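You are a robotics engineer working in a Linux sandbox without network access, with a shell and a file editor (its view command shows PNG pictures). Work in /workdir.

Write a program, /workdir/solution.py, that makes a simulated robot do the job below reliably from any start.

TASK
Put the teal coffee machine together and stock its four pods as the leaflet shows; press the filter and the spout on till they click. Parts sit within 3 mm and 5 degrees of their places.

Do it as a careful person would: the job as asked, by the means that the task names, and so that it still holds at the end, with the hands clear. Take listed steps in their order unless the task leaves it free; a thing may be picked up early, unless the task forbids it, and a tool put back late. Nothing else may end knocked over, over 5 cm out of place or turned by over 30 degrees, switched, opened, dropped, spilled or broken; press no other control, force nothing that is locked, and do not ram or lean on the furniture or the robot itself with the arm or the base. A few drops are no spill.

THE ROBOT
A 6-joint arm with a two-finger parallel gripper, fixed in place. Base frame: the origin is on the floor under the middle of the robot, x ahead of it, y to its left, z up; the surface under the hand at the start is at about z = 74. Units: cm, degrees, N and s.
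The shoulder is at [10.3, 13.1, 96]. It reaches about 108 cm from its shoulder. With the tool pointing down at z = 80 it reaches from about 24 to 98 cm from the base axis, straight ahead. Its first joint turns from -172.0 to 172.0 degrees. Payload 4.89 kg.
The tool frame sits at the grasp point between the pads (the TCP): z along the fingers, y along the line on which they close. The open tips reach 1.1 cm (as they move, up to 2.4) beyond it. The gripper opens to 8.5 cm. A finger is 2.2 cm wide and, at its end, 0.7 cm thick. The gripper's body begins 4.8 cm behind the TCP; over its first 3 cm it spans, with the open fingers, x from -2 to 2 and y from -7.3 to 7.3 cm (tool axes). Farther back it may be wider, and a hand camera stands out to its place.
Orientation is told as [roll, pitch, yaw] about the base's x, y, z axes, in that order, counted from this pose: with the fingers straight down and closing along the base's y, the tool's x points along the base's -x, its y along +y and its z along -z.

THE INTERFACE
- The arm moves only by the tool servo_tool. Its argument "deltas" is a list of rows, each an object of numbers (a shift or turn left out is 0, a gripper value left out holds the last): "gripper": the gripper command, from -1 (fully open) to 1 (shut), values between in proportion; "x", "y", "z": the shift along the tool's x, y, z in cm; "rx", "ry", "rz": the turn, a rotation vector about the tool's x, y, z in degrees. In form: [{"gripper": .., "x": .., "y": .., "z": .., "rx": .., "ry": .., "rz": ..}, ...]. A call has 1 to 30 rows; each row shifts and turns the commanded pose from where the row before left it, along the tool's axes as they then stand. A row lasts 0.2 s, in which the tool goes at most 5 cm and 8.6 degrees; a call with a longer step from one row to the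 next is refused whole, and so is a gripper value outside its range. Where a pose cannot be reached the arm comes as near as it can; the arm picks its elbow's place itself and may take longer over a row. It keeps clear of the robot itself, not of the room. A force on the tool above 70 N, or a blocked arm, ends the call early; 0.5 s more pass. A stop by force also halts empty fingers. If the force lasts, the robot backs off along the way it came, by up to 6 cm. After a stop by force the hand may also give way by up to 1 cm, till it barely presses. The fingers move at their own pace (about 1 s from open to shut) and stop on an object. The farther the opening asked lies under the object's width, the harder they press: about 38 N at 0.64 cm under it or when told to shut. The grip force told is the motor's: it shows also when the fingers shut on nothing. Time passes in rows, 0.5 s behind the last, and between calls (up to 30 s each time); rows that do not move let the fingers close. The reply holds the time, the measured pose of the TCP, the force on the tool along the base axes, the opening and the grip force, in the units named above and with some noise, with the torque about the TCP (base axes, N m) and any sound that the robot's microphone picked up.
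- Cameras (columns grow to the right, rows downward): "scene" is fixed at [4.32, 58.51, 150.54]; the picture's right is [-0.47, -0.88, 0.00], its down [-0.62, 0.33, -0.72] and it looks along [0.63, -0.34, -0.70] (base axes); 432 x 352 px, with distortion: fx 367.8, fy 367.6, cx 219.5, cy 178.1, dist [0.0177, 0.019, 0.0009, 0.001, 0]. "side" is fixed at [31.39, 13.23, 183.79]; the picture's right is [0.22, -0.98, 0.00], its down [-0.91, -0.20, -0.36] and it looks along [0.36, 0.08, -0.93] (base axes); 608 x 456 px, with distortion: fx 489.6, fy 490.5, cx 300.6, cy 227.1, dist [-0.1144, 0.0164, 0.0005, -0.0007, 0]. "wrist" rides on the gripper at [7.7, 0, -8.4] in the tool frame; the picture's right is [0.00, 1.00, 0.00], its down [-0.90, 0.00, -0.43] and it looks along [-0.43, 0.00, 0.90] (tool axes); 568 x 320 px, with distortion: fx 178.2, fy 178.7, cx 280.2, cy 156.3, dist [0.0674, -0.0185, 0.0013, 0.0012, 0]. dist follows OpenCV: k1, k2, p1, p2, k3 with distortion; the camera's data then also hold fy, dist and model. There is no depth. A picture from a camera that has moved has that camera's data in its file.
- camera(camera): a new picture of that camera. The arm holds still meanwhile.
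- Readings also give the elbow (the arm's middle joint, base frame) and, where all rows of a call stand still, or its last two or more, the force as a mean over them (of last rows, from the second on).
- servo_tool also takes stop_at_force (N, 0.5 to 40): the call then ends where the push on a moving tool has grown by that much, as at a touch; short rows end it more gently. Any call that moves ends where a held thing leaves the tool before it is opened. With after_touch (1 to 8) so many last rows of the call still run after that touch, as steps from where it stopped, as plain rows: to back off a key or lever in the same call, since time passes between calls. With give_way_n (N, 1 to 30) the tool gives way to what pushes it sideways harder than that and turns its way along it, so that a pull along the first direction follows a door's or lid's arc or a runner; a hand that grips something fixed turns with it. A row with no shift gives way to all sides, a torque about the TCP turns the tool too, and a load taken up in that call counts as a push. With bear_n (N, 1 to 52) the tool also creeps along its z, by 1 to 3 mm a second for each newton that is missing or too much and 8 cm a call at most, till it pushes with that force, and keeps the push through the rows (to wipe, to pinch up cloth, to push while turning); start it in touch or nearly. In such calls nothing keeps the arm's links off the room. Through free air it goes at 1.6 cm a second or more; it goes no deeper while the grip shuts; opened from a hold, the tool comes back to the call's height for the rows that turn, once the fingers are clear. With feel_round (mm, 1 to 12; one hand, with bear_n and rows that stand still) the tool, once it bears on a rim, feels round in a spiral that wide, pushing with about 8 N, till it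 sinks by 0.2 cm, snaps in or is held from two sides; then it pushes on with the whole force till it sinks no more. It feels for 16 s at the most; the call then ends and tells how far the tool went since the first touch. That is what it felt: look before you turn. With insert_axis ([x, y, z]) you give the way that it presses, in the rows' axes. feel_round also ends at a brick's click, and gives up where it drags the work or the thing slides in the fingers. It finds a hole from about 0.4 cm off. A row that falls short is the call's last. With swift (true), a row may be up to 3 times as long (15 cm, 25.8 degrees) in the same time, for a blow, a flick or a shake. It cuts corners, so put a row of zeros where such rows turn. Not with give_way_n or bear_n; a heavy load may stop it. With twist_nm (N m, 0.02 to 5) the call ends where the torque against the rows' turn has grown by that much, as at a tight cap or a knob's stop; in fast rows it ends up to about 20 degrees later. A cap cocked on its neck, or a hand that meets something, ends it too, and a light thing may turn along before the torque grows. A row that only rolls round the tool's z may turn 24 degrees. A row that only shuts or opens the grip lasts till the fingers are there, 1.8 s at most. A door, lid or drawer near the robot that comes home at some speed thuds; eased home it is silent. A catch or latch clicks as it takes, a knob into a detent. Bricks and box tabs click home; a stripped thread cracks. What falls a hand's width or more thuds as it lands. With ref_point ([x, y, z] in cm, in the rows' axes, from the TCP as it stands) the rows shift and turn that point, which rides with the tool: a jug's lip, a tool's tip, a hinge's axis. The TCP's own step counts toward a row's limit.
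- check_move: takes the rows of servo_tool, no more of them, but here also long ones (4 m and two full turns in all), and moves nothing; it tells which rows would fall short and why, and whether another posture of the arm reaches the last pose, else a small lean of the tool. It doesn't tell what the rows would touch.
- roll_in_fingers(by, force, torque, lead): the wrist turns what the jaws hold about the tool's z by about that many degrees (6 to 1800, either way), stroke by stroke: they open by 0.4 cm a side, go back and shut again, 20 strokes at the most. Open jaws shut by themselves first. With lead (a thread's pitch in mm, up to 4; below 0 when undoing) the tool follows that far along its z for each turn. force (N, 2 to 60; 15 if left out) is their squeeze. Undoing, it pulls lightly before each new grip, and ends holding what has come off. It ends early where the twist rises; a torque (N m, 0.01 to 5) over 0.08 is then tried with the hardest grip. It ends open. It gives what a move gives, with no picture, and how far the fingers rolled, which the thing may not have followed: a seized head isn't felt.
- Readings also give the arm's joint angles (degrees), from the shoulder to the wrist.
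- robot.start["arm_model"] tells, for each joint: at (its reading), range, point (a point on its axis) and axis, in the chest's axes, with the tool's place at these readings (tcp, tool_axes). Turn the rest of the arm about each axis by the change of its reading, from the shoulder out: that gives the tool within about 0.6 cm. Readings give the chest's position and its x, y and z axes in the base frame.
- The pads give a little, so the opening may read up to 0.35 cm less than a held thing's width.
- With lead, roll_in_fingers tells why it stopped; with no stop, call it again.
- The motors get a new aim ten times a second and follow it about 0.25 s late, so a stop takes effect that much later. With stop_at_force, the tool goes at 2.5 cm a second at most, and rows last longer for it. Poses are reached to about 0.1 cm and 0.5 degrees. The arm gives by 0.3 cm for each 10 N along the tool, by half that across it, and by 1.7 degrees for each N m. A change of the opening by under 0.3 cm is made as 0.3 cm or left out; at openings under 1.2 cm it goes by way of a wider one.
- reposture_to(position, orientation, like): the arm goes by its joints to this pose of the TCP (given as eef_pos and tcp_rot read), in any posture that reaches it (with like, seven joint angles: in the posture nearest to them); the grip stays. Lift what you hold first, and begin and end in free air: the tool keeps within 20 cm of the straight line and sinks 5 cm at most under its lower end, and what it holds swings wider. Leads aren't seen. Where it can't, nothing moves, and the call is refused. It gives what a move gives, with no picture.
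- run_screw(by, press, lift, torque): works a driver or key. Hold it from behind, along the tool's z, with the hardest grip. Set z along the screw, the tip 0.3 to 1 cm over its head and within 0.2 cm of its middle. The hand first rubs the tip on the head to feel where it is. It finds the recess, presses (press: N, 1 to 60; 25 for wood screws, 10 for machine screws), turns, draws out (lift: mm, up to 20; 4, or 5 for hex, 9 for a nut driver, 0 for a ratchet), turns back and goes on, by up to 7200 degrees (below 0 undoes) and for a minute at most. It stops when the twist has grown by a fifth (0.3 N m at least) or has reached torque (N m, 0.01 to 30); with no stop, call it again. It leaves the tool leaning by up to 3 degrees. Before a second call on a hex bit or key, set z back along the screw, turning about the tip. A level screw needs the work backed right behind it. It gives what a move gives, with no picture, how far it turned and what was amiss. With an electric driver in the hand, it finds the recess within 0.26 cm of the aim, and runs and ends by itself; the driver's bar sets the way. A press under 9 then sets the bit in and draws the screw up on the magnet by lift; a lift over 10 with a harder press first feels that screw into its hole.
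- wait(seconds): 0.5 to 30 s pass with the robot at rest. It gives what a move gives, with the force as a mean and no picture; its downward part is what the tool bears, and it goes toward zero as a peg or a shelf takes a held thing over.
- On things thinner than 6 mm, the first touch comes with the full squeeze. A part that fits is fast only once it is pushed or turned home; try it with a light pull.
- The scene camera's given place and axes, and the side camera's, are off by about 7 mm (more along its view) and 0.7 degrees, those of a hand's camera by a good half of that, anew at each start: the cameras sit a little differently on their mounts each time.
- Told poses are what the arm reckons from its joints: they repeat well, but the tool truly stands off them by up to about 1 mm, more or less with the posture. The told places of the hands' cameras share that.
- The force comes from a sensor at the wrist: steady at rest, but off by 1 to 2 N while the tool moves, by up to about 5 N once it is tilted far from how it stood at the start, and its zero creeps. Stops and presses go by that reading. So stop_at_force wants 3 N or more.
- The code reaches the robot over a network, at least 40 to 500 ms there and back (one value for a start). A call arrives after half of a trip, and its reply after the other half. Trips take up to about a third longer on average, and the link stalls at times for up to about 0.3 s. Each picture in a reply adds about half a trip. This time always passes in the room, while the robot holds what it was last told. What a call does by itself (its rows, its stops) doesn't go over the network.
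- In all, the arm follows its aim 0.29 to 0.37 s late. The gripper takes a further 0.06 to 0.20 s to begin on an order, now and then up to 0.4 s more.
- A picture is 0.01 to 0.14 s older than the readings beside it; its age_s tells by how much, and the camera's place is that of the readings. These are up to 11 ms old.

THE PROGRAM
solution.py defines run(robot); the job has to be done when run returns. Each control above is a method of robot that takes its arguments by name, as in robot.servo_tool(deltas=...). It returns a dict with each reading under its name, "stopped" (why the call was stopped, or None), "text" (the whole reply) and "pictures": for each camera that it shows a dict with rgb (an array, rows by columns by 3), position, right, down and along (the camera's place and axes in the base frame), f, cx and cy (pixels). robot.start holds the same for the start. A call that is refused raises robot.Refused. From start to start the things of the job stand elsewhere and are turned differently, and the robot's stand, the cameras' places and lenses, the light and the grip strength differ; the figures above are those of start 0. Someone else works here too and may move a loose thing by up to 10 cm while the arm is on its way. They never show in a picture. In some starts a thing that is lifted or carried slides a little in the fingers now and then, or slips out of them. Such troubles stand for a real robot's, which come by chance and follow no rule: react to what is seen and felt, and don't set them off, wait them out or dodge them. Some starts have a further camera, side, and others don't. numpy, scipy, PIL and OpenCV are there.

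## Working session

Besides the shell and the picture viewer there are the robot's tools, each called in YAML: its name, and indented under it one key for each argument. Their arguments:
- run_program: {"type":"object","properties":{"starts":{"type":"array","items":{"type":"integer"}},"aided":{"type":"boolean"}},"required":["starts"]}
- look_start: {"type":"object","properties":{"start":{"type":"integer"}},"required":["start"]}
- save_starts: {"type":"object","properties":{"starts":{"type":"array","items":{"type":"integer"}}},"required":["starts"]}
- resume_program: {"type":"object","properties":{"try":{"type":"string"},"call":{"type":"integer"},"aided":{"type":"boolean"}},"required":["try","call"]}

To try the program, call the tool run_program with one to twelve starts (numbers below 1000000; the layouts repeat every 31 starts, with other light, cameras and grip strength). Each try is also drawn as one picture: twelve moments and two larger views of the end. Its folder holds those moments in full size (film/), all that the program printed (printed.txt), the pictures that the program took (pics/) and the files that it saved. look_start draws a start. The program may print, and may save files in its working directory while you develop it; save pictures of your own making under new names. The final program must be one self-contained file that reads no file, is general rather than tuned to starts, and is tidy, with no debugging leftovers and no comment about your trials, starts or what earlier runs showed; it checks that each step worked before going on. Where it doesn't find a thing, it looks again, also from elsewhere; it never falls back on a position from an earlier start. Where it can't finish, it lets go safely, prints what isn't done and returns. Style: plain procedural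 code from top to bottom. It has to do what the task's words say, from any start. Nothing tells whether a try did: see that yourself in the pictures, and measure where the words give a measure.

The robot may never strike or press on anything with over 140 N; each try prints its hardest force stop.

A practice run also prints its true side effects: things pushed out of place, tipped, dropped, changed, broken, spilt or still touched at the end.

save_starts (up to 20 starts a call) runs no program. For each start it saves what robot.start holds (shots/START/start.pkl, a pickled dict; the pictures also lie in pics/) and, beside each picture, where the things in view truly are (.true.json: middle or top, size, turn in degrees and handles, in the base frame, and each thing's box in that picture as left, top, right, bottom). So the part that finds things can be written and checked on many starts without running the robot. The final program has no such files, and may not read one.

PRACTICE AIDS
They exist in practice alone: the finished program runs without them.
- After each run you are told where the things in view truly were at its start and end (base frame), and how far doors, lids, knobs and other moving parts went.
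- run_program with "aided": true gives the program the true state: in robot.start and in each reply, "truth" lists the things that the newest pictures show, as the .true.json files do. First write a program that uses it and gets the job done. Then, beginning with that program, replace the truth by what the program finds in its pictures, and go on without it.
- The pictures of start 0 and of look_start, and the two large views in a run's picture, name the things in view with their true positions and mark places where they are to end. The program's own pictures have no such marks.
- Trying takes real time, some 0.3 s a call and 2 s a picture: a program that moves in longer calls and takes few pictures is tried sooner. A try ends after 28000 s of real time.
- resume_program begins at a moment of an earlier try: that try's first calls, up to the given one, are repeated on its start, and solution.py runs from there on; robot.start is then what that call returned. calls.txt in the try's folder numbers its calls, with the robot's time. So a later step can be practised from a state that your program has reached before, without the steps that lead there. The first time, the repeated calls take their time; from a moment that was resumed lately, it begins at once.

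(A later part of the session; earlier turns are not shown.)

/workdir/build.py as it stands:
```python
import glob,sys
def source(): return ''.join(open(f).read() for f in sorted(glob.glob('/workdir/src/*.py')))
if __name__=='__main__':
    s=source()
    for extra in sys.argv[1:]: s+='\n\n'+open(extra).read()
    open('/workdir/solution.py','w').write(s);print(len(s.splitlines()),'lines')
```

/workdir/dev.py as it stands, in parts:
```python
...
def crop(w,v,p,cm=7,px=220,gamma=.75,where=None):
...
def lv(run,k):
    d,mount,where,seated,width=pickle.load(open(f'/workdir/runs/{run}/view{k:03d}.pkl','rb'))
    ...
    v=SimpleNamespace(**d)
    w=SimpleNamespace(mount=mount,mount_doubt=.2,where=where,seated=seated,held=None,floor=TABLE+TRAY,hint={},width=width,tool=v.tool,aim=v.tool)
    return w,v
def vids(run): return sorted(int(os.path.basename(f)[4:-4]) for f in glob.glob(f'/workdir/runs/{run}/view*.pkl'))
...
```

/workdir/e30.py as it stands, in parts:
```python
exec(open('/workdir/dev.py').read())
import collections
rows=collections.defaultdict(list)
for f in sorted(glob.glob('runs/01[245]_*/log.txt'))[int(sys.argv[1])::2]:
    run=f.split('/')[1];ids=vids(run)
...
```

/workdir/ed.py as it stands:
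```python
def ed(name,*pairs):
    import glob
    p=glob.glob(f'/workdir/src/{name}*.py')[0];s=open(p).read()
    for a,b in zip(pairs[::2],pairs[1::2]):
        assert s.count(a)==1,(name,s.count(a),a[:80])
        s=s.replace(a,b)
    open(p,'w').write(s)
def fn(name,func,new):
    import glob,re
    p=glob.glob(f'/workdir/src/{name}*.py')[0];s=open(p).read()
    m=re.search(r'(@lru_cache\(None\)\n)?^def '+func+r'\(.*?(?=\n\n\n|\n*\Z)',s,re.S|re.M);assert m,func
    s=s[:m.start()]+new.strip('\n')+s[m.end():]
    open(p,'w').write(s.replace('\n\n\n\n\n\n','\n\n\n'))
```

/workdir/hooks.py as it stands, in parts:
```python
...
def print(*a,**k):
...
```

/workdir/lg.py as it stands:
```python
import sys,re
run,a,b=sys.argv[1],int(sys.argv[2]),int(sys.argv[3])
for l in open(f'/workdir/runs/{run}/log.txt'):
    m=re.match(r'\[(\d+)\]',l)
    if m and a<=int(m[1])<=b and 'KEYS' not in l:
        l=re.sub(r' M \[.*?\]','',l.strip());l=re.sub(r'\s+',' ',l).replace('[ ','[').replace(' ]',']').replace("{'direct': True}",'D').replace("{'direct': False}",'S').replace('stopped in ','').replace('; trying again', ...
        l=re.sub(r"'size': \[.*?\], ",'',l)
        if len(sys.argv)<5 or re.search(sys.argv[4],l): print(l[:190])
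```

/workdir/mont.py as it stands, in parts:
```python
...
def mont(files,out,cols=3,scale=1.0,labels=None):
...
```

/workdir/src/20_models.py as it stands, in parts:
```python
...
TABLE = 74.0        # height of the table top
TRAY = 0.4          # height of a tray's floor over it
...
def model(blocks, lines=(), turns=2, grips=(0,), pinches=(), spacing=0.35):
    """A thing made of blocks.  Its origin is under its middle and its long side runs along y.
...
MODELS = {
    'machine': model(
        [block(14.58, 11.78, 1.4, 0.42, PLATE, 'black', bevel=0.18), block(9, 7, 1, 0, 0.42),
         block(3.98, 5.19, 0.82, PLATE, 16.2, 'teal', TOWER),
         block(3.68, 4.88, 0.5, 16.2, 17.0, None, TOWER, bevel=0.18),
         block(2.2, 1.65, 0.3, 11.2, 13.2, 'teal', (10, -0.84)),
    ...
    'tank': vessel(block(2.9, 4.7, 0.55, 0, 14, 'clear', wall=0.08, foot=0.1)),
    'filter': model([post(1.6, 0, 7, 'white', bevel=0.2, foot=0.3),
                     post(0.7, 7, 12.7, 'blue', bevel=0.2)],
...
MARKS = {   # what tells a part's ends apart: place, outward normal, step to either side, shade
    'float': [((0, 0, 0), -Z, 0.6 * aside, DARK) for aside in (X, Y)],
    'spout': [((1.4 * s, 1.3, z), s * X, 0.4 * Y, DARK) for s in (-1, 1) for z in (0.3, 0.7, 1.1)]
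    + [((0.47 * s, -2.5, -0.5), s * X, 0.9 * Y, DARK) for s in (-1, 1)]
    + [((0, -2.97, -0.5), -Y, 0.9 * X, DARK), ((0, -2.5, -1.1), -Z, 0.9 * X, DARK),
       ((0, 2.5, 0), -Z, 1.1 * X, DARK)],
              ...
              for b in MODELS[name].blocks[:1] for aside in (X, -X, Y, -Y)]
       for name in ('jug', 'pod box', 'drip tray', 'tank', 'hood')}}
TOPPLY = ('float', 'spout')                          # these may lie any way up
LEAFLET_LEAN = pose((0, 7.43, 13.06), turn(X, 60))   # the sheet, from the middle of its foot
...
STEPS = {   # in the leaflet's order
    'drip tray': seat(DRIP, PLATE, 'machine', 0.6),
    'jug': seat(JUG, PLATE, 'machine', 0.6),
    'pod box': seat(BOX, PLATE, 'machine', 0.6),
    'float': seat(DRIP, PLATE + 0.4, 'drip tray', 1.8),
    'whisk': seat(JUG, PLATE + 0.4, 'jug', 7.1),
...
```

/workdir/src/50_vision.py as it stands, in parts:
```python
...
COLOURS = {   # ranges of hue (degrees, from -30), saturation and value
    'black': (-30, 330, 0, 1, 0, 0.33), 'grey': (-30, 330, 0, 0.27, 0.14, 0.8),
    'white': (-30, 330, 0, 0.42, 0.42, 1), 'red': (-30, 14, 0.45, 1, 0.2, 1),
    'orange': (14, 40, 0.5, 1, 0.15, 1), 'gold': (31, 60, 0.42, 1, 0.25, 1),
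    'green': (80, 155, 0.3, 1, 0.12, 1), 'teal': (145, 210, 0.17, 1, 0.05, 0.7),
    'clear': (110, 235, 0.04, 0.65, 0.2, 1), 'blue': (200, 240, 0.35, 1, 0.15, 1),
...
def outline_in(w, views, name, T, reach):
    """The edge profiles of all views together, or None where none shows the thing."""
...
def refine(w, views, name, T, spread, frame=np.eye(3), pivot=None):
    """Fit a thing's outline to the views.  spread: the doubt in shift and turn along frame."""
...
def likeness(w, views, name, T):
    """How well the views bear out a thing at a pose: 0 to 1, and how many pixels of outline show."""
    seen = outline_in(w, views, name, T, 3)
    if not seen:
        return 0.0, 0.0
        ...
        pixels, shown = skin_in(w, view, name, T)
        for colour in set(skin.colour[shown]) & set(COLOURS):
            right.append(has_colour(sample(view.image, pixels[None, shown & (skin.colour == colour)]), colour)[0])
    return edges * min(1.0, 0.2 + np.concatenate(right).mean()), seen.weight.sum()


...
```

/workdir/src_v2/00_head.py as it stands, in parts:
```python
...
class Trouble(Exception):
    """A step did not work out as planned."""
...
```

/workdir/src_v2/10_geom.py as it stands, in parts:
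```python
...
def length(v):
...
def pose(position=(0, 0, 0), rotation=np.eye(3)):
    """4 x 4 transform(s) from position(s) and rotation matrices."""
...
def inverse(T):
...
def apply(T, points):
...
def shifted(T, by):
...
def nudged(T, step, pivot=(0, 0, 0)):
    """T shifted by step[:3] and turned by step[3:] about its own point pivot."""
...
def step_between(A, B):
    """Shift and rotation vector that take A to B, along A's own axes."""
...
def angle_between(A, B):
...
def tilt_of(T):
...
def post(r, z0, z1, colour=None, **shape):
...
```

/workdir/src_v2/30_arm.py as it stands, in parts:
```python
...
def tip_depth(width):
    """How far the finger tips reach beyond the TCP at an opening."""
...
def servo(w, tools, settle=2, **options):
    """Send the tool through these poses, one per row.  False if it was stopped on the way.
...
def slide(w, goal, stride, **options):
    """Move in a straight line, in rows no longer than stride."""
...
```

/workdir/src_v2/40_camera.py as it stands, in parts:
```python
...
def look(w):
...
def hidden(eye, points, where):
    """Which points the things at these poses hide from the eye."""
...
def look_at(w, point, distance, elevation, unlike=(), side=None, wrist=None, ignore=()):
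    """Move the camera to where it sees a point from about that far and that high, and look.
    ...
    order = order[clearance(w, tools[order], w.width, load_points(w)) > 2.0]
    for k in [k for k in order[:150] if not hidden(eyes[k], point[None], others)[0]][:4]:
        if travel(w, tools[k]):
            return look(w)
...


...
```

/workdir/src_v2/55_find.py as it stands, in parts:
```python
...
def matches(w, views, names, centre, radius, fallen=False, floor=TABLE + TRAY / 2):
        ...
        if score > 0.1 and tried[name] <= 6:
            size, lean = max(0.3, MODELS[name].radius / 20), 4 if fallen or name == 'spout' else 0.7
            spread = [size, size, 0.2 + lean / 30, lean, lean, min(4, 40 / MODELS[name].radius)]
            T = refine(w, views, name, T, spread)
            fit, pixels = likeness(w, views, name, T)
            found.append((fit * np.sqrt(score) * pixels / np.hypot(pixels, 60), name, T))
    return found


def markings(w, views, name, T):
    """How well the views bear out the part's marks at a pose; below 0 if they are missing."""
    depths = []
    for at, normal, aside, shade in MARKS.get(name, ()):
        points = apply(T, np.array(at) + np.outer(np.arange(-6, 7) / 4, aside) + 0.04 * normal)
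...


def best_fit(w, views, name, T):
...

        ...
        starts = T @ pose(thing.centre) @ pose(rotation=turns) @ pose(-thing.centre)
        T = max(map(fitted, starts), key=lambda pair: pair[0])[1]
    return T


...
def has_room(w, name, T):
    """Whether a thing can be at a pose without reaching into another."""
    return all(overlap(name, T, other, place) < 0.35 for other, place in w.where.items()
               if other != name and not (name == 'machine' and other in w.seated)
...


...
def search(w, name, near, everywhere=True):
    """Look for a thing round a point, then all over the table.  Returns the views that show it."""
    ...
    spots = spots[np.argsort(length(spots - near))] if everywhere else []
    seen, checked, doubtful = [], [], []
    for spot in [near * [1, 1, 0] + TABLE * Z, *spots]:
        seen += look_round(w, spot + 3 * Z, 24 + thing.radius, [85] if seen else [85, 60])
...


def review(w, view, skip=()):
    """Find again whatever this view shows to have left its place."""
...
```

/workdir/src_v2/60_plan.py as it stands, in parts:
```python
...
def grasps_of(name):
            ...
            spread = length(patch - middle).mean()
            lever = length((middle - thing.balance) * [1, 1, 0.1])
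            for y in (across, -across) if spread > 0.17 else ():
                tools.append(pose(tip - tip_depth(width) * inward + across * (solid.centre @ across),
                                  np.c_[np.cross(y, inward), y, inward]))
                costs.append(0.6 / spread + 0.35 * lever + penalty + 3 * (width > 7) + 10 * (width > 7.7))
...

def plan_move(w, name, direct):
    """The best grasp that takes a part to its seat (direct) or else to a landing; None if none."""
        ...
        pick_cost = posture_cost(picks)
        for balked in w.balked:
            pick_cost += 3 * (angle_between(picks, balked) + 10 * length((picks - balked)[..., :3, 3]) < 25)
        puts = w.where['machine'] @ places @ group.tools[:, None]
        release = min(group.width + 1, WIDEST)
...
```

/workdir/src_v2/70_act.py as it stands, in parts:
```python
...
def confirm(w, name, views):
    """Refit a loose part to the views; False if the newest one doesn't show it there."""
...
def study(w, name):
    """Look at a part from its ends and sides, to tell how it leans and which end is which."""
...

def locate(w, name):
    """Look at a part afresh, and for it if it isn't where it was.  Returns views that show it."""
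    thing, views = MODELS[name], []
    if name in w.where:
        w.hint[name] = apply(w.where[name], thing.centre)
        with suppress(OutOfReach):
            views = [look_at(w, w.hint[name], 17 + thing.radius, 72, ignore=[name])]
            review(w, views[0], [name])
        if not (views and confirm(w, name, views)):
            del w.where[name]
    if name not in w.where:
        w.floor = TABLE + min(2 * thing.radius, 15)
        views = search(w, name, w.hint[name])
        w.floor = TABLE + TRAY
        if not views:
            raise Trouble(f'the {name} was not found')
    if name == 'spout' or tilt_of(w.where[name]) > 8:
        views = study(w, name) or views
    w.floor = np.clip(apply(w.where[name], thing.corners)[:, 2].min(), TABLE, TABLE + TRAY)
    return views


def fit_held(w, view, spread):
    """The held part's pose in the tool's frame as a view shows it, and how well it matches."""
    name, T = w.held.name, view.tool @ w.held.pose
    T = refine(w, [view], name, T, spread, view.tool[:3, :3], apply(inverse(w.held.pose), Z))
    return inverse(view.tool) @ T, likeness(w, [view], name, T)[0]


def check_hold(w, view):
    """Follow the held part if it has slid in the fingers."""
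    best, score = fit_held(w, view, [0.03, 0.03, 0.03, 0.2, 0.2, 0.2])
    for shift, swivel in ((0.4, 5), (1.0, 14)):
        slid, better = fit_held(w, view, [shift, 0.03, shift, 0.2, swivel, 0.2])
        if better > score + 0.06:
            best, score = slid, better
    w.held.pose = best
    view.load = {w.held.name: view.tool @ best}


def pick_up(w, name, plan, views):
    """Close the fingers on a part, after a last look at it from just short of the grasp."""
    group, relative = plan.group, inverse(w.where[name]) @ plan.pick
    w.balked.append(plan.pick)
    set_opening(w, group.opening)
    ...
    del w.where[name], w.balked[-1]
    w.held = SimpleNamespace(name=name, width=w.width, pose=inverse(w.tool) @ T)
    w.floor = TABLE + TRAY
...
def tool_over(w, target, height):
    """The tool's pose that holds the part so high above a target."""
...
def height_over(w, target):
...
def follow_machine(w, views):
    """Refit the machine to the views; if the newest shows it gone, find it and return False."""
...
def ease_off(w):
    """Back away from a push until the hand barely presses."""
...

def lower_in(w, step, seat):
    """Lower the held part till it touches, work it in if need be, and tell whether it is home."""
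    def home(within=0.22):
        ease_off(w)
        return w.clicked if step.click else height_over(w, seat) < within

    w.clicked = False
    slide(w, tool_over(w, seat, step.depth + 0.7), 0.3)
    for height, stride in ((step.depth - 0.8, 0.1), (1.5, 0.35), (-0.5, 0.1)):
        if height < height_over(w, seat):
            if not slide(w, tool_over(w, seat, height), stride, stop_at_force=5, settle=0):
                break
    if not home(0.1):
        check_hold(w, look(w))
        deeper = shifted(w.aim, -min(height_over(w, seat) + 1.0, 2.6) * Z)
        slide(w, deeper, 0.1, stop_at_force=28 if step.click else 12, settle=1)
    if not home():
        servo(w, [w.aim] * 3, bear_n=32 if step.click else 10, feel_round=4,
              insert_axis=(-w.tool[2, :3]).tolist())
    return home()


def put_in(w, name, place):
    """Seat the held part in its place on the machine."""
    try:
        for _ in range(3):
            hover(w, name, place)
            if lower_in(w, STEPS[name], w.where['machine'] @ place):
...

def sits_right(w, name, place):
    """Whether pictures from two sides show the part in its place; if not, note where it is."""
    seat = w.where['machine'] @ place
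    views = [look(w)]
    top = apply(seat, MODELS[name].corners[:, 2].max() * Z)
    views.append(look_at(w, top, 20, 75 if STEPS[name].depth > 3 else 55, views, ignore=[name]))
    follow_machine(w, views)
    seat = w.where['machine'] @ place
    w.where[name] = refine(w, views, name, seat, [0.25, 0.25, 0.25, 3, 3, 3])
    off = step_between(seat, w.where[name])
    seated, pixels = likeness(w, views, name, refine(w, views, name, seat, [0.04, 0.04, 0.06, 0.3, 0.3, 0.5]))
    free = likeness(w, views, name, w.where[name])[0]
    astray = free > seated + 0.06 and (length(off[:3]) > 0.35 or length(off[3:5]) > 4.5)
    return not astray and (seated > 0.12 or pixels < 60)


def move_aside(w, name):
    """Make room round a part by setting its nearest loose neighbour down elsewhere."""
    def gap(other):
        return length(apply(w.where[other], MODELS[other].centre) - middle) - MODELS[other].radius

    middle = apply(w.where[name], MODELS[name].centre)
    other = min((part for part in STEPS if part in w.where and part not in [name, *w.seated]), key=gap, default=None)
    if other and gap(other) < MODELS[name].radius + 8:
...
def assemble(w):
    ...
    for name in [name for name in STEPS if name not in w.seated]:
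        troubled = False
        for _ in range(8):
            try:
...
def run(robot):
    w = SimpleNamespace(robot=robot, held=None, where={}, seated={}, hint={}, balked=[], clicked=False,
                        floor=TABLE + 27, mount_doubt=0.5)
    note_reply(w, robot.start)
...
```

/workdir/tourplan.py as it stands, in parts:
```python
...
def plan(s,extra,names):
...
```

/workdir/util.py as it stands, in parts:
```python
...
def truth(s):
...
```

View /workdir/v/a.png

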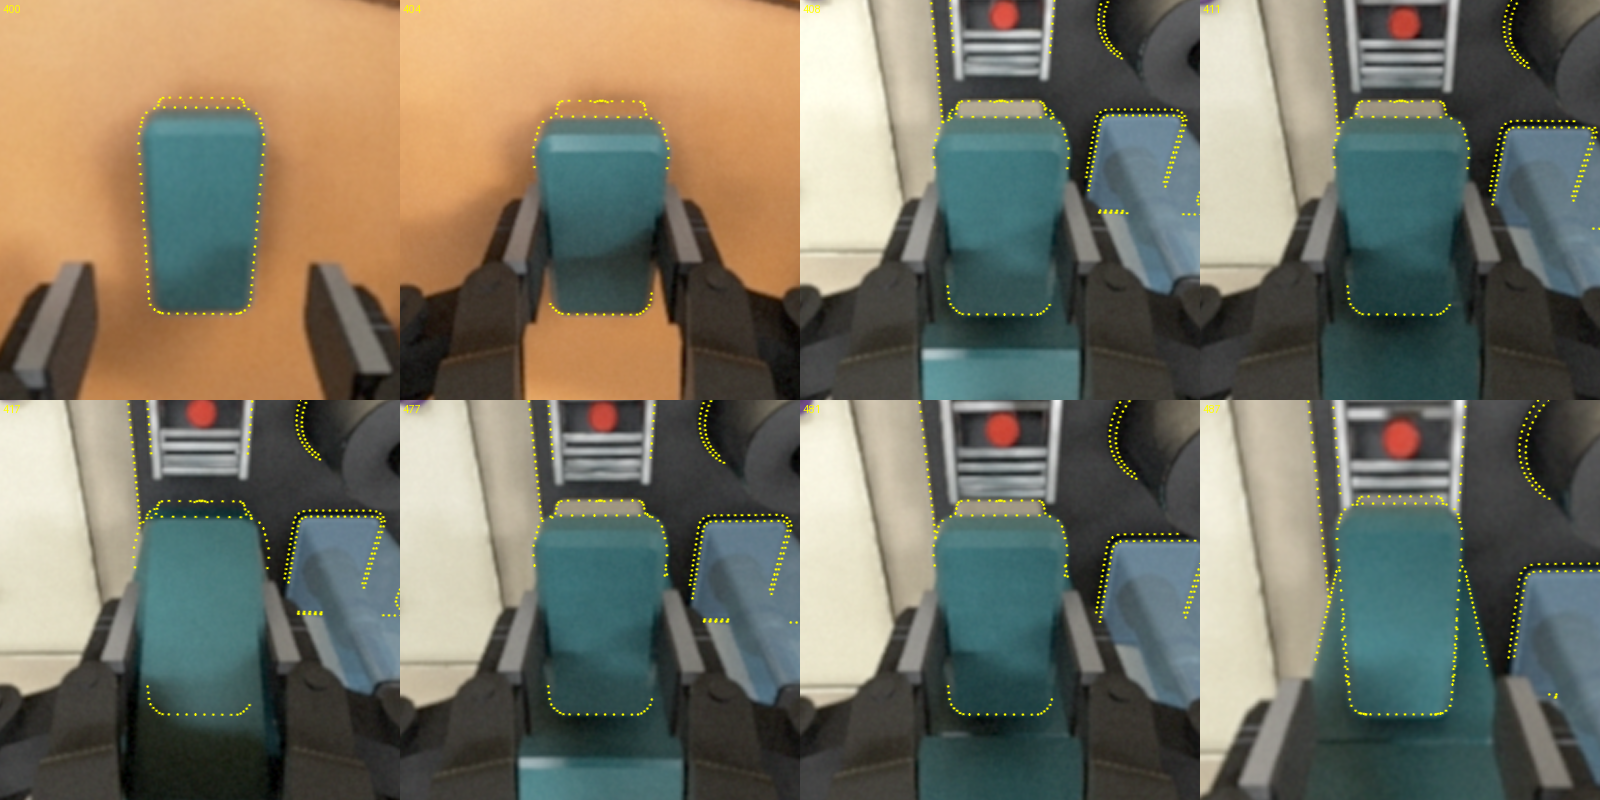

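```bash
cd /workdir && export OMP_NUM_THREADS=1 && python3 - <<'E'
from ed import *
ed('20',"""    'filter': model(""","""    'socket': model([post(1.8, 0.2, 1.6, 'clear', wall=0.15)]),    # it shows on the tank's floor
    'filter': model(""",
"for name in ('jug', 'pod box', 'drip tray', 'tank', 'hood')}}","for name in ('jug', 'pod box', 'drip tray', 'hood')}}",
"TOPPLY = ","SPOUT_HOLE = np.array([0, 2.5, 0])\nTOPPLY = ")
ed('40',"""    for k in [k for k in order[:150] if not hidden(eyes[k], point[None], others)[0]][:4]:
""","""    for k in sorted(order[:150], key=lambda k: hidden(eyes[k], point[None], others)[0])[:4]:
""")
ed('50',"'black': (-30, 330, 0, 1, 0, 0.33)","'black': (-30, 330, 0, 1, 0, 0.36)","'white': (-30, 330, 0, 0.42, 0.42, 1)","'white': (-30, 330, 0, 0.44, 0.34, 1)",
"set(skin.colour[shown]) & set(COLOURS):","set(skin.colour[shown]) & set(COLOURS) - {'clear'}:",
"min(1.0, 0.2 + np.concatenate(right).mean())","min(1.0, 0.3 + np.concatenate(right).mean())")
ed('55',"pixels / np.hypot(pixels, 60)","pixels / np.hypot(pixels, min(25 * size, 150))",
"""            size, lean = max(0.3, MODELS[name].radius / 20), 4 if fallen or name == 'spout' else 0.7
            spread = [size, size, 0.2 + lean / 30, lean, lean, min(4, 40 / MODELS[name].radius)]
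""","""            size, lean = MODELS[name].radius, 4 if fallen or name == 'spout' else 0.7
            spread = [max(0.3, size / 20)] * 2 + [0.2 + lean / 30, lean, lean, min(4, 40 / size)]
""",
"""    depths = []
""","""    if name == 'tank':
        return 2 * likeness(w, views, 'socket', T)[0] - 0.2
    depths = []
""",
"""        T = max(map(fitted, starts), key=lambda pair: pair[0])[1]
""","""        scores, fits = zip(*map(fitted, starts))
        T = fits[np.argmax(scores + 0.02 * (np.arange(len(fits)) == 0))]
""",
'''    """Whether a thing can be at a pose without reaching into another."""
''','''    """Whether a thing can be at a pose without reaching into another or behind the leaflet."""
    if 'leaflet' in w.where and name != 'leaflet':
        x, y, z = apply(inverse(w.where['leaflet']) @ T, MODELS[name].corners).T
        if ((np.abs(x) < 20) & (z < -1)).any():
            return False
''',
"    seen, checked, doubtful = [], [], []\n","    seen, checked, doubtful = [], [w.mistaken.pop(name)] if name in w.mistaken else [], []\n")
ed('60',"""            lever = length((middle - thing.balance) * [1, 1, 0.1])
""","""            lever = length((middle - thing.balance) * [1, 1, 0.1])
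            if name == 'spout':     # it would swivel if pressed on beside its hole
                lever = 2.5 * length((middle - SPOUT_HOLE)[:2])
""",
"""        for balked in w.balked:
            pick_cost += 3 * (angle_between(picks, balked) + 10 * length((picks - balked)[..., :3, 3]) < 25)
""","""        for tool, tips in w.balked:
            apart = length(finger_tips(picks, group)[..., None, :] - tips).min((-1, -2))
            pick_cost += 2 * (apart < 2) + 3 * (apart < 2) * (angle_between(picks, tool) < 25)
""",
"def plan_move(",'''def finger_tips(tools, group):
    return apply(tools, [(0, side * group.opening / 2, tip_depth(group.width)) for side in (-1, 1)])


def plan_move(''')
fn('70','locate','''
def locate(w, name):
    """Look at a part afresh, and for it if it isn't where it was.  Returns views that show it."""
    thing, views = MODELS[name], []
    if name in w.where:
        w.hint[name] = apply(w.where[name], thing.centre)
        for elevation in (72, 55):
            with suppress(OutOfReach):
                views = [look_at(w, w.hint[name], 17 + thing.radius, elevation, views, ignore=[name])]
                review(w, views[0], [name])
                if confirm(w, name, views):
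                    break
        else:
            del w.where[name]
    if name not in w.where:
        w.floor = TABLE + min(2 * thing.radius, 15)
        views = search(w, name, w.hint[name])
        w.floor = TABLE + TRAY
        if not views:
            raise Trouble(f'the {name} was not found')
    if name == 'spout' or tilt_of(w.where[name]) > 8:
        views = study(w, name) or views
        if likeness(w, views, name, w.where[name])[0] < 0.25:
            w.mistaken[name] = apply(w.where.pop(name), thing.centre)
            raise Trouble(f'something else was taken for the {name}')
    w.floor = np.clip(apply(w.where[name], thing.corners)[:, 2].min(), TABLE, TABLE + TRAY)
    return views
''')
fn('70','fit_held','''
def fit_held(w, view, swivel, shift_doubt, swivel_doubt):
    """Fit the held part, swivelled between the pads, to a view: its pose in the hand and likeness."""
    name, pivot = w.held.name, apply(inverse(w.held.pose), Z)
    T = view.tool @ nudged(w.held.pose, np.array([0, 0, 0, 0, swivel, 0]), pivot)
    T = refine(w, [view], name, T, [shift_doubt, 0.03, shift_doubt, 0.2, swivel_doubt, 0.2], view.tool[:3, :3], pivot)
    return inverse(view.tool) @ T, likeness(w, [view], name, T)[0]
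''')
fn('70','check_hold','''
def check_hold(w, view):
    """Follow the held part if it has slid or swivelled in the fingers."""
    best, score = fit_held(w, view, 0, 0.03, 0.2)
    for swivel, *doubts in [(0, 0.4, 5), (0, 1.0, 14)] + [(a, 0.6, 8) for a in (-25, 25, -50, 50)]:
        if not swivel or score < 0.5:
            slid, better = fit_held(w, view, swivel, *doubts)
            if better > score + (0.15 if swivel else 0.06):
                best, score, w.held.slid = slid, better, True
    w.held.pose = best
    view.load = {w.held.name: view.tool @ best}
''')
ed('70',"w.balked.append(plan.pick)","w.balked.append((plan.pick, finger_tips(plan.pick, group)))",
"pose=inverse(w.tool) @ T)","pose=inverse(w.tool) @ T, slid=False)",
"seated={}, hint={}, balked=[], clicked=False,\n                        floor","seated={}, hint={}, mistaken={}, balked=[],\n                        clicked=False, floor",
"        troubled = False\n        for _ in range(8):","        troubled, w.balked = False, []\n        for _ in range(8):")
fn('70','lower_in','''
def lower_in(w, step, seat):
    """Lower the held part till it touches, work it in if need be, and tell whether it is home."""
    def home(within):
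        ease_off(w)
        return w.clicked if step.click else height_over(w, seat) < within

    def press():
        check_hold(w, look(w))
        deeper = shifted(w.aim, -np.clip(height_over(w, seat) + 1.0, 0.5, 2.6) * Z)
        slide(w, deeper, 0.1, stop_at_force=28 if step.click else 12, settle=1)

    w.clicked = False
    slide(w, tool_over(w, seat, step.depth + 0.7), 0.3)
    for height, stride in ((step.depth - 0.8, 0.1), (1.5, 0.35), (-0.5, 0.1)):
        if height < height_over(w, seat):
            if not slide(w, tool_over(w, seat, height), stride, stop_at_force=5, settle=0):
                break
    beside_hole = step.click and height_over(w, seat) > 0.7
    if not home(0.1) and not beside_hole:
        press()
    if not home(0.12) or w.held.slid and step.depth < 1:   # a low rim is hard to tell by height
        servo(w, [w.aim] * 3, bear_n=10, feel_round=4, insert_axis=(-w.tool[2, :3]).tolist())
        if step.click and not home(0):
            press()
    return home(0.25)
''')
fn('70','sits_right','''
def sits_right(w, name, place):
    """Whether pictures from two sides show the part in its place; if not, note where it is."""
    thing, step, views = MODELS[name], STEPS[name], [look(w)]
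    top = apply(w.where['machine'] @ place, thing.corners[:, 2].max() * Z)
    with suppress(OutOfReach):
        views.append(look_at(w, top, 20, 75 if step.depth > 3 else 50, views, ignore=[name]))
    follow_machine(w, views)
    seat = w.where['machine'] @ place
    flipped = nudged(seat, np.r_[0, 0, 0, 180 * seat[:3, 0]], thing.centre)
    if markings(w, views, name, flipped) > markings(w, views, name, seat) + 0.25 and not step.click:
        w.where[name] = flipped
        return False
    lean = np.clip(14 / thing.radius, 2, 6)
    T = w.where[name] = refine(w, views, name, seat, [0.25, 0.25, 0.25, lean, lean, 3])
    score, pixels = likeness(w, views, name, refine(w, views, name, seat, [0.04, 0.04, 0.06, 0.3, 0.3, 0.5]))
    if pixels < 60:
        return True
    points = outline_in(w, views, name, seat, 1).points
    off = np.percentile(length(points - apply(T @ inverse(seat), points)), 75)
    allowed = 1.0 if step.click else 0.5 if step.depth > 1 else 0.3
    return score > 0.15 and (off < allowed or likeness(w, views, name, T)[0] < score + 0.04)
''')
E
sed -i 's/seated=seated,held=None/seated=seated,mistaken={},held=None/' dev.py
cat > e31.py <<'E'
exec(open('/workdir/dev.py').read())
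import collections
out=collections.defaultdict(list)
for f in sorted(glob.glob('runs/01[245]_*/log.txt'))[int(sys.argv[1])::2]:
    run=f.split('/')[1];ids=vids(run)
    for l in open(f):
        if '=====' in l: name=l.split('=====')[1].split('clock')[0].strip()
        if '  sits' in l and (name in MARKS or name=='tank'):
            i=int(l[1:l.index(']')]);k=ids.index(i)
            w=lv(run,i)[0];V=[lv(run,j)[1] for j in ids[k-1:k+1]]
            seat=w.where[name]=w.where['machine']@STEPS[name].place
            fl=nudged(seat, np.r_[0, 0, 0, 180 * seat[:3, 0]], MODELS[name].centre)
            out[name].append((round(markings(w,V,name,seat)-markings(w,V,name,fl),2),run[-3:]))
        if '  hold' in l:
            i=int(l[1:l.index(']')]);w,v=lv(run,i);(n,T),=v.load.items()
            w.held=SimpleNamespace(name=n,pose=inverse(v.tool)@T,slid=False);p=w.held.pose
            s0=fit_held(w,v,0,.03,.2)[1];check_hold(w,v)
            if w.held.slid and angle_between(p,w.held.pose)>8 or s0<.3: print(run,i,n,round(s0,2),step_between(np.eye(4),w.held.pose@inverse(p)),round(likeness(w,[v],n,v.tool@w.held.pose)[0],2),flush=True)
for n,r in out.items(): print(n,[(float(a),b) for a,b in sorted(r)[:3]],np.median([a for a,b in r]))
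E
(python3 e31.py 0 & python3 e31.py 1; wait)
```

```text
012_start316 158 drip tray 0.23 [ 0.09  0.   -0.01 -0.04 -0.12  0.02] 0.23
012_start315 168 cup grid 0.47 [-0.52 -0.01  1.58  0.02 60.35  0.03] 0.63
012_start316 226 float 0.18 [-0.01  0.   -0.01 -0.   -0.02 -0.  ] 0.18
012_start316 254 whisk 0.06 [  0.5   -0.     0.47   0.   -42.04   0.  ] 0.22
012_start315 266 filter 0.23 [ 0.01  0.    0.01 -0.03  0.    0.01] 0.23
012_start316 274 cup grid 0.5 [-1.94  0.    0.96  0.02 54.72 -0.01] 0.66
012_start316 375 filter 0.1 [  0.31  -0.    -0.07   0.01 -31.26   0.  ] 0.29
012_start316 483 spout 0.28 [-0.17  0.01  0.27  0.    3.43 -0.01] 0.35
012_start316 538 red pod 0.16 [-0.01  0.   -0.01 -0.   -0.02 -0.  ] 0.16
012_start316 584 purple pod 0.1 [-0.01 -0.   -0.01  0.   -0.02  0.  ] 0.1
012_start316 607 gold pod 0.23 [ 0.07 -0.01 -0.34  0.01  2.16  0.  ] 0.33
012_start319 260 filter 0.18 [ 0.08  0.01  0.29 -0.03 -0.16  0.01] 0.25
012_start320 144 whisk 0.07 [  0.55   0.     0.24  -0.01 -18.63  -0.  ] 0.28
012_start321 425 filter 0.17 [ 0.    0.   -0.   -0.02  0.05  0.  ] 0.17
014_start311 136 whisk 0.08 [  0.91   0.     0.71  -0.   -46.29  -0.  ] 0.24
012_start321 602 red pod 0.24 [ 0.08 -0.   -0.24  0.    0.87  0.  ] 0.3
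014_start311 250 filter 0.3 [  0.55  -0.     0.47   0.   -68.36   0.  ] 0.51
014_start311 430 purple pod 0.22 [-0.01 -0.   -0.02  0.   -0.02  0.  ] 0.22
014_start312 252 filter 0.27 [-0.   -0.01 -0.    0.06 -0.05 -0.02] 0.27
014_start312 273 tank lid 0.21 [-0.34  0.01  0.09 -0.01 -2.74  0.  ] 0.67
014_start312 416 purple pod 0.24 [-0.01 -0.01 -0.01  0.01 -0.02  0.  ] 0.24
015_start313 304 filter 0.16 [  1.29  -0.     0.69   0.01 -55.5    0.  ] 0.52
015_start313 496 gold pod 0.63 [-0.49  0.    0.21 -0.01  8.82  0.  ] 0.69
015_start317 48 drip tray 0.3 [ 0.05  0.01  0.03 -0.01  4.03  0.01] 0.73
015_start317 159 float 0.07 [ 0.11  0.    0.26 -0.   -1.27 -0.  ] 0.75
015_start317 185 whisk 0.03 [  0.91   0.     0.45  -0.   -49.58  -0.  ] 0.84
015_start317 298 filter 0.29 [-0.  0. -0. -0. -0.  0.] 0.29
015_start317 319 tank lid 0.55 [ 0.27 -0.01 -0.05  0.05 -8.1  -0.02] 0.63
015_start318 251 filter 0.37 [  0.55  -0.     0.38   0.   -68.02   0.  ] 0.53
015_start319 321 whisk 0.22 [ 0.04 -0.    0.01 -0.    0.16 -0.  ] 0.22
015_start319 326 whisk 0.07 [  1.08   0.     0.58  -0.   -49.06  -0.  ] 0.82
015_start318 374 red pod 0.17 [-0.01 -0.   -0.01  0.   -0.01  0.  ] 0.17
015_start318 414 purple pod 0.25 [-0.02 -0.   -0.01 -0.   -0.03  0.  ] 0.25
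015_start319 459 filter 0.21 [  0.28  -0.     0.01   0.   -38.13   0.  ] 0.37
015_start319 556 spout 0.21 [ 0.51  0.01  0.36 -0.   -4.23  0.01] 0.65
015_start319 647 gold pod 0.26 [-0.   -0.01 -0.01  0.01 -0.    0.  ] 0.26
015_start320 417 spout 0.22 [  1.02  -0.    -0.67   0.   -48.08  -0.01] 0.7
015_start320 421 spout 0.27 [  2.22   0.     0.56  -0.   -48.91   0.02] 0.53
015_start320 426 spout 0.17 [ 0.75  0.01  0.51 -0.   -3.26  0.02] 0.43
015_start320 441 spout 0.09 [-0.58  0.02 -0.06 -0.01 -3.8  -0.02] 0.54
015_start320 567 gold pod 0.24 [ 0.01 -0.01 -0.    0.01  0.01  0.  ] 0.24
015_start322 248 filter 0.28 [ 0.   -0.    0.    0.01  0.02  0.  ] 0.28
015_start322 269 tank lid 0.13 [-0.06 -0.    0.64  0.    3.62  0.  ] 0.59
015_start323 44 drip tray 0.13 [-0.11  0.01  0.72  0.07 15.01 -0.06] 0.65
015_start322 435 purple pod 0.21 [-0.02 -0.   -0.01  0.01 -0.03  0.  ] 0.21
015_start324 44 drip tray 0.25 [  0.36   0.    -0.1    0.25 -11.69  -0.23] 0.62
015_start323 477 filter 0.2 [-0.43  0.01 -0.51 -0.    0.55  0.  ] 0.63
015_start324 352 filter 0.3 [  0.41  -0.    -0.13  -0.   -31.67  -0.  ] 0.52
015_start323 532 filter 0.23 [-0.49 -0.   -0.57  0.02  1.21 -0.  ] 0.57
015_start323 543 filter 0.21 [-0.19 -0.   -1.45  0.05  1.2  -0.  ] 0.63
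015_start323 602 filter 0.29 [-0.18 -0.   -1.05  0.02  0.43 -0.  ] 0.68
015_start323 630 filter 0.47 [  2.01   0.     0.37  -0.01 -28.34  -0.  ] 0.71
015_start323 657 filter 0.21 [-0.62  0.   -0.34 -0.    0.3   0.  ] 0.54
015_start323 668 filter 0.18 [-0.41  0.   -0.71  0.01  0.5  -0.  ] 0.58
015_start323 714 filter 0.25 [ 0.04  0.01 -2.04 -0.02  0.5  -0.  ] 0.61
015_start326 254 filter 0.14 [  1.25  -0.     0.44   0.   -53.61   0.  ] 0.55
drip tray [(0.07000000029802322, '322'), (0.09000000357627869, '320'), (0.10000000149011612, '312')] 0.16
jug [(0.10000000149011612, '316'), (0.1899999976158142, '318'), (0.27000001072883606, '320')] 0.35
pod box [(0.15000000596046448, '322'), (0.1599999964237213, '316'), (0.17000000178813934, '318')] 0.22
float [(0.05999999865889549, '312'), (0.05999999865889549, '316'), (0.05999999865889549, '317')] 0.07
tank [(0.41, '324'), (0.49, '320'), (0.5, '326')] 0.54
hood [(0.0, '326'), (0.03999999910593033, '320'), (0.03999999910593033, '322')] 0.06
spout [(0.019999999552965164, '322'), (0.029999999329447746, '326'), (0.05000000074505806, '313')] 0.06
015_start325 268 filter 0.25 [ 0.01 -0.01  0.01  0.03  0.05 -0.  ] 0.25
015_start327 44 drip tray 0.27 [ 0.08  0.01  0.05  0.02  2.2  -0.09] 0.36
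015_start327 133 whisk 0.26 [-0.04 -0.01 -0.55  0.01  3.58  0.  ] 0.47
015_start327 138 whisk 0.07 [-0.   -0.   -0.    0.01 -0.   -0.  ] 0.07
015_start327 271 filter 0.25 [  0.11  -0.     0.35   0.   -41.93   0.  ] 0.49
drip tray [(0.09000000357627869, '314'), (0.09000000357627869, '320'), (0.10999999940395355, '318')] 0.16
jug [(0.17000000178813934, '318'), (0.25999999046325684, '313'), (0.25999999046325684, '327')] 0.34
pod box [(0.12999999523162842, '315'), (0.15000000596046448, '327'), (0.17000000178813934, '318')] 0.2
float [(0.05999999865889549, '312'), (0.05999999865889549, '315'), (0.07000000029802322, '311')] 0.07
tank [(-0.19, '323'), (0.41, '315'), (0.44, '314')] 0.49
hood [(0.03999999910593033, '320'), (0.05000000074505806, '325'), (0.05999999865889549, '312')] 0.06
spout [(0.019999999552965164, '315'), (0.019999999552965164, '318'), (0.029999999329447746, '320')] 0.04
```

```bash
cd /workdir && export OMP_NUM_THREADS=1 && python3 lg.py 015_start317 170 195 | cut -c1-150; cat > /tmp/a.py <<'E'
exec(open('/workdir/dev.py').read())
ims=[];lab=[]
for run,i in [('015_start317',185),('015_start319',321),('015_start319',326),('014_start311',136),('015_start327',138),('015_start313',304),('015_start326',254),('015_start318',251),('012_start316',274),('015_start318',374),('012_start316',584),('015_start322',435)]:
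    w,v=lv(run,i);(n,T),=v.load.items()
    ims.append(crop(w,v,apply(T,MODELS[n].centre),1.5*MODELS[n].radius,300,.8,{n:T}));lab.append(f'{run[-3:]} {i}')
    e=outline_in(w,[v],n,T,3);print(run,i,n,np.round(likeness(w,[v],n,T),2),np.average(e.ridge[:,5:8].max(1),weights=e.weight).round(2))
mont(ims,'v/a.png',6,labels=lab)
E
python3 /tmp/a.py
```

```text
[172] confirm True [0.6 197.35] moved [0.02 -0.01 -0.01] z 74.38 err [-0.01 -0.02 -0.02]
[177] picked w 1.29 held-plan [0.03 -0. -0.05 0.15 -0.27 0.13] err [0.1 -0. -0.06]
[180] hold [0.03 0.02 0.01 -0.08 0.14 0.] [0.2 190.28] w 1.29 err [-0.06 -0.03 0.21]
[180] machine True [0.03 0.04 0.01 0. 0.14 0.08] [0.63 2698.46] err [0.04 -0.02 0.08] yaw 0.3
[184] 20 stop_at=5 F [-0.3, 0.7, 0.3] w 1.29 at [0.01 0.1 0.21] | row 16: FORCE
[185] hold [0.15 -0. 0.18 0. -3.39 0.] [0.1 45.24] w 1.29 err [-0.06 -0.03 0.12]
[186] 12 stop_at=12 F [0.2, 0.4, 0.8] w 1.29 at [0.17 -0.13 0.03] | row 7: FORCE
[186] let go at [0.17 -0.13 0.03] tilt 3.2 F [0.2, 0.4, 0.8]
[191] machine True [-0.02 -0.02 -0.06 0.04 0.02 -0.] [0.64 2532.57] err [0.02 -0.01 0.02] yaw 0.3
[191] sits True seen [-0.15 -0.08 -0.14 -0.77 -0.17 -0.02] TRUE off seat [0.05 0.17 -0.02]
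[191] ===== cup grid clock 481.5 real 511
[193] confirm True [0.7 888.53] moved [0.01 0.04 -0.09] z 74.31 err [-0.03 0.02 -0.04] yaw -0.4
[193] plan D cost 2.8 width 5.76 skew 0 tcp [0. -2.4 2.89] pick tilt 0 put tilt 0 cpu 1.2
015_start317 185 whisk [ 0.04 48.93] 0.08
015_start319 321 whisk [  0.17 162.49] 0.32
015_start319 326 whisk [ 0.07 57.88] 0.14
014_start311 136 whisk [  0.08 110.87] 0.25
015_start327 138 whisk [  0.07 109.27] 0.21
015_start313 304 filter [  0.16 261.72] 0.42
015_start326 254 filter [  0.15 279.97] 0.32
015_start318 251 filter [  0.37 395.1 ] 0.37
012_start316 274 cup grid [   0.49 1312.61] 0.49
015_start318 374 red pod [ 0.16 88.79] 0.35
012_start316 584 purple pod [  0.08 105.32] 0.2
015_start322 435 purple pod [  0.19 100.7 ] 0.21
```

View /workdir/v/a.png

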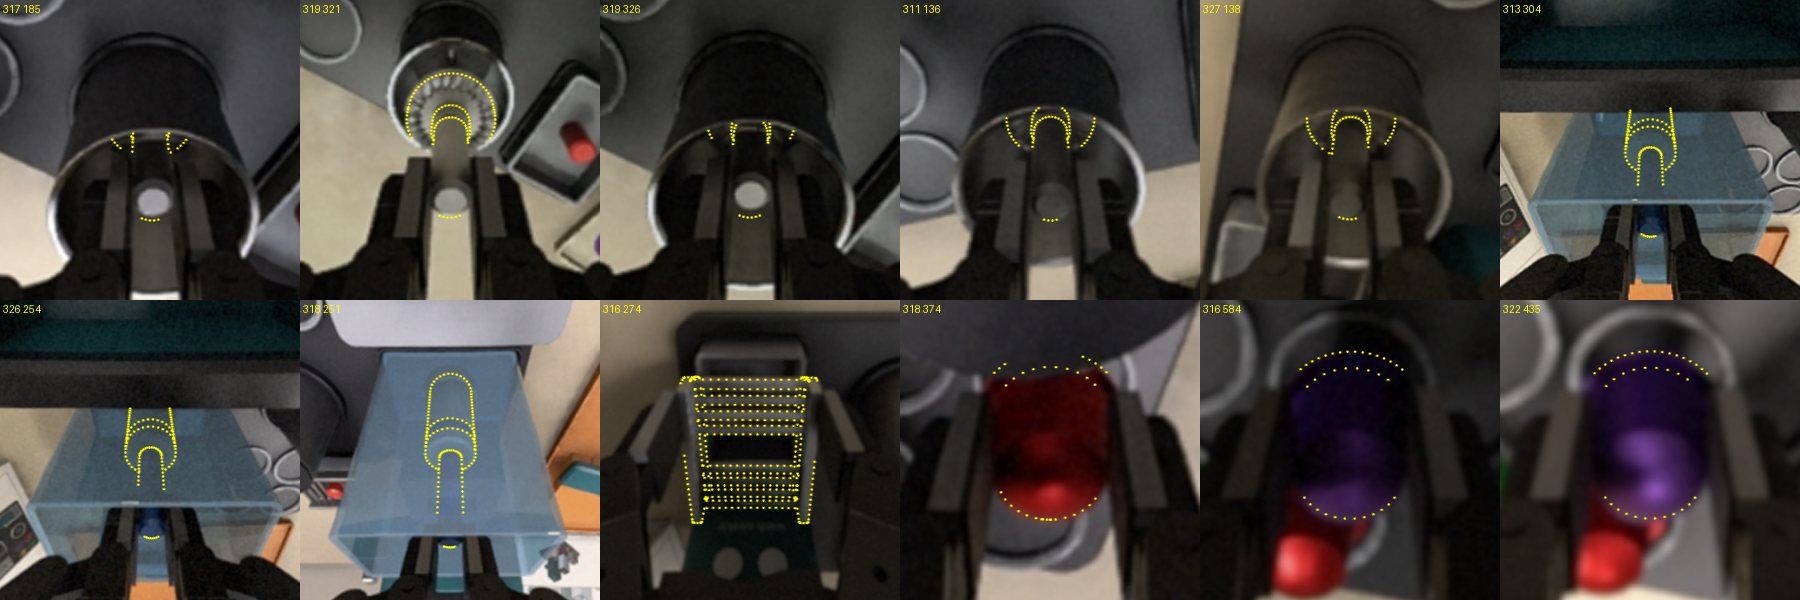

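```bash
cd /workdir && export OMP_NUM_THREADS=1 && cat > e32.py <<'E'
exec(open('/workdir/dev.py').read())
rows=[]
for f in sorted(glob.glob('runs/01[245]_*/log.txt'))[int(sys.argv[1])::2]:
    run=f.split('/')[1];ids=vids(run)
    for l in open(f):
        if '  picked' in l: first=True
        if '  hold' in l:
            i=int(l[1:l.index(']')]);w,v=lv(run,i);(n,T),=v.load.items();t=v.truth.get(n)
            if not t or tilt_of(T)>10: continue
            w.held=SimpleNamespace(name=n,pose=inverse(v.tool)@T,slid=False);R=[]
            for d in ((.03,.2),(.4,5),(1.,14)):
                P,s=fit_held(w,v,0,*d);P=v.tool@P
                R.append((s,likeness(w,[v],n,P)[1],length(apply(P,MODELS[n].centre)-t['centre']),abs(tilt_of(P)-t['tilt'])))
            rows.append((run[-3:],i,n,np.array(R)))
pickle.dump(rows,open(f'/tmp/e32_{sys.argv[1]}.pkl','wb'))
E
cat > e32b.py <<'E'
import pickle,numpy as np
np.set_printoptions(suppress=True,linewidth=220,precision=2)
rows=sum([pickle.load(open(f'/tmp/e32_{k}.pkl','rb')) for k in (0,1)],[]);print(len(rows))
def rule(R,m,k,least):
    b=0
    for j in (1,2):
        if R[j,0]>max(R[b,0]+m+k/max(R[j,1],1),least): b=j
    return b
for m,k,least in [(9,0,0),(.06,0,0),(.06,0,.4),(.06,8,0),(.06,8,.4),(.04,12,.4),(.03,15,.45),(.1,0,.4),(.1,10,.4),(.02,8,.4)]:
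    b=[rule(r[3],m,k,least) for r in rows];e=np.array([r[3][j,2] for r,j in zip(rows,b)]);e0=np.array([r[3][0,2] for r in rows]);a=np.array([r[3][j,3] for r,j in zip(rows,b)])
    print(m,k,least,'accepted',np.count_nonzero(b),'worse',(e>e0+.08).sum(),'better',(e<e0-.08).sum(),'err>.3',(e>.3).sum(),'>.22',(e>.22).sum(),'tilt>4',(a>4).sum(),'mean',e.mean().round(3))
for r in rows:
    j=rule(r[3],.06,8,.4)
    if r[3][j,2]>.33 or r[3][j,3]>5: print(r[:3],j,r[3].ravel())
E
(python3 e32.py 0 & python3 e32.py 1; wait); python3 e32b.py
```

```text
478
9 0 0 accepted 0 worse 0 better 0 err>.3 28 >.22 71 tilt>4 6 mean 0.148
0.06 0 0 accepted 100 worse 29 better 26 err>.3 32 >.22 80 tilt>4 8 mean 0.149
0.06 0 0.4 accepted 96 worse 28 better 26 err>.3 31 >.22 79 tilt>4 6 mean 0.148
0.06 8 0 accepted 68 worse 25 better 18 err>.3 31 >.22 81 tilt>4 3 mean 0.151
0.06 8 0.4 accepted 67 worse 25 better 18 err>.3 31 >.22 81 tilt>4 3 mean 0.151
0.04 12 0.4 accepted 70 worse 25 better 20 err>.3 31 >.22 80 tilt>4 4 mean 0.149
0.03 15 0.45 accepted 73 worse 24 better 23 err>.3 29 >.22 76 tilt>4 4 mean 0.147
0.1 0 0.4 accepted 59 worse 24 better 14 err>.3 30 >.22 81 tilt>4 2 mean 0.151
0.1 10 0.4 accepted 39 worse 14 better 12 err>.3 27 >.22 74 tilt>4 3 mean 0.146
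0.02 8 0.4 accepted 132 worse 28 better 37 err>.3 30 >.22 71 tilt>4 3 mean 0.145
('312', 136, 'whisk') 2 [  0.5  174.14   0.32   0.79   0.59 180.62   0.09   0.38   0.63 174.54   0.46   0.78]
('316', 247, 'whisk') 1 [  0.31 169.51   0.2    0.62   0.52 174.62   0.48   0.09   0.55 176.55   1.21   3.28]
('320', 137, 'whisk') 1 [  0.42 178.78   0.1    0.76   0.67 183.4    0.42   0.38   0.69 180.74   0.78   1.27]
('320', 139, 'whisk') 1 [  0.5  178.88   0.05   0.63   0.63 183.17   0.38   0.07   0.65 182.73   0.74   0.08]
('313', 90, 'jug') 0 [  0.46 379.2    0.73   0.89   0.5  379.38   1.25   3.6    0.51 375.87   1.42   2.98]
('317', 319, 'tank lid') 1 [  0.55 395.54   0.15   0.1    0.63 438.35   0.25   7.98   0.68 391.14   0.15   3.18]
('319', 326, 'whisk') 0 [ 0.07 57.88  0.41  0.6   0.14 52.61  0.22  0.58  0.24 66.65  0.55  7.92]
('319', 601, 'green pod') 1 [  0.3  159.84   0.12   0.25   0.48 153.48   0.33   0.57   0.48 156.64   0.47   9.11]
('319', 604, 'green pod') 0 [  0.36 155.3    0.39   0.24   0.22 193.4    0.42   1.76   0.23 192.     0.42   1.02]
('326', 67, 'jug') 1 [  0.44 389.03   0.67   0.63   0.55 384.83   1.13   1.49   0.63 396.4    0.15   1.4 ]
('326', 136, 'whisk') 2 [  0.51 175.85   0.11   0.12   0.6  176.72   0.3    0.59   0.63 176.21   0.71   2.55]
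('326', 406, 'green pod') 0 [  0.33 172.69   0.35   0.47   0.32 184.35   0.39   4.05   0.32 187.58   0.46   6.31]
('315', 194, 'round lid') 0 [  0.38 183.32   0.37   1.77   0.38 183.64   0.38   1.39   0.38 183.62   0.38   1.31]
('315', 438, 'purple pod') 0 [  0.44 162.87   0.37   0.29   0.48 161.61   0.19   2.43   0.48 162.63   0.26   5.03]
('315', 440, 'purple pod') 0 [  0.39 165.74   0.37   0.18   0.24 227.75   1.03   3.59   0.29 221.42   1.09   8.67]
('319', 141, 'whisk') 1 [  0.4  168.27   0.1    0.88   0.52 172.67   0.35   0.84   0.53 174.77   0.62   0.35]
('321', 304, 'whisk') 1 [  0.38 185.33   0.1    0.67   0.63 190.62   0.41   0.81   0.65 194.62   0.6    0.05]
('321', 306, 'whisk') 2 [  0.45 190.97   0.08   0.46   0.54 197.29   0.31   0.44   0.62 193.54   0.52   1.49]
('312', 134, 'whisk') 2 [  0.49 167.08   0.1    0.73   0.6  168.43   0.27   0.6    0.61 170.14   0.54   1.16]
('318', 439, 'gold pod') 1 [  0.38 111.84   0.11   0.19   0.63 109.57   0.33   2.21   0.51 121.66   1.11  19.65]
('323', 363, 'tank') 0 [  0.68 454.47   0.09 179.5    0.68 453.71   0.11 179.41   0.68 453.72   0.11 179.42]
('323', 366, 'tank') 0 [  0.7  451.74   0.15 179.16   0.7  447.72   0.17 179.02   0.65 455.77   0.13 179.37]
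('325', 417, 'green pod') 0 [  0.43 122.66   0.35   1.61   0.52 118.08   0.05   1.55   0.47 132.88   0.49   9.48]
('327', 133, 'whisk') 1 [  0.26 182.19   0.14   0.52   0.47 195.02   0.55   2.9    0.49 189.42   0.66   0.2 ]
```

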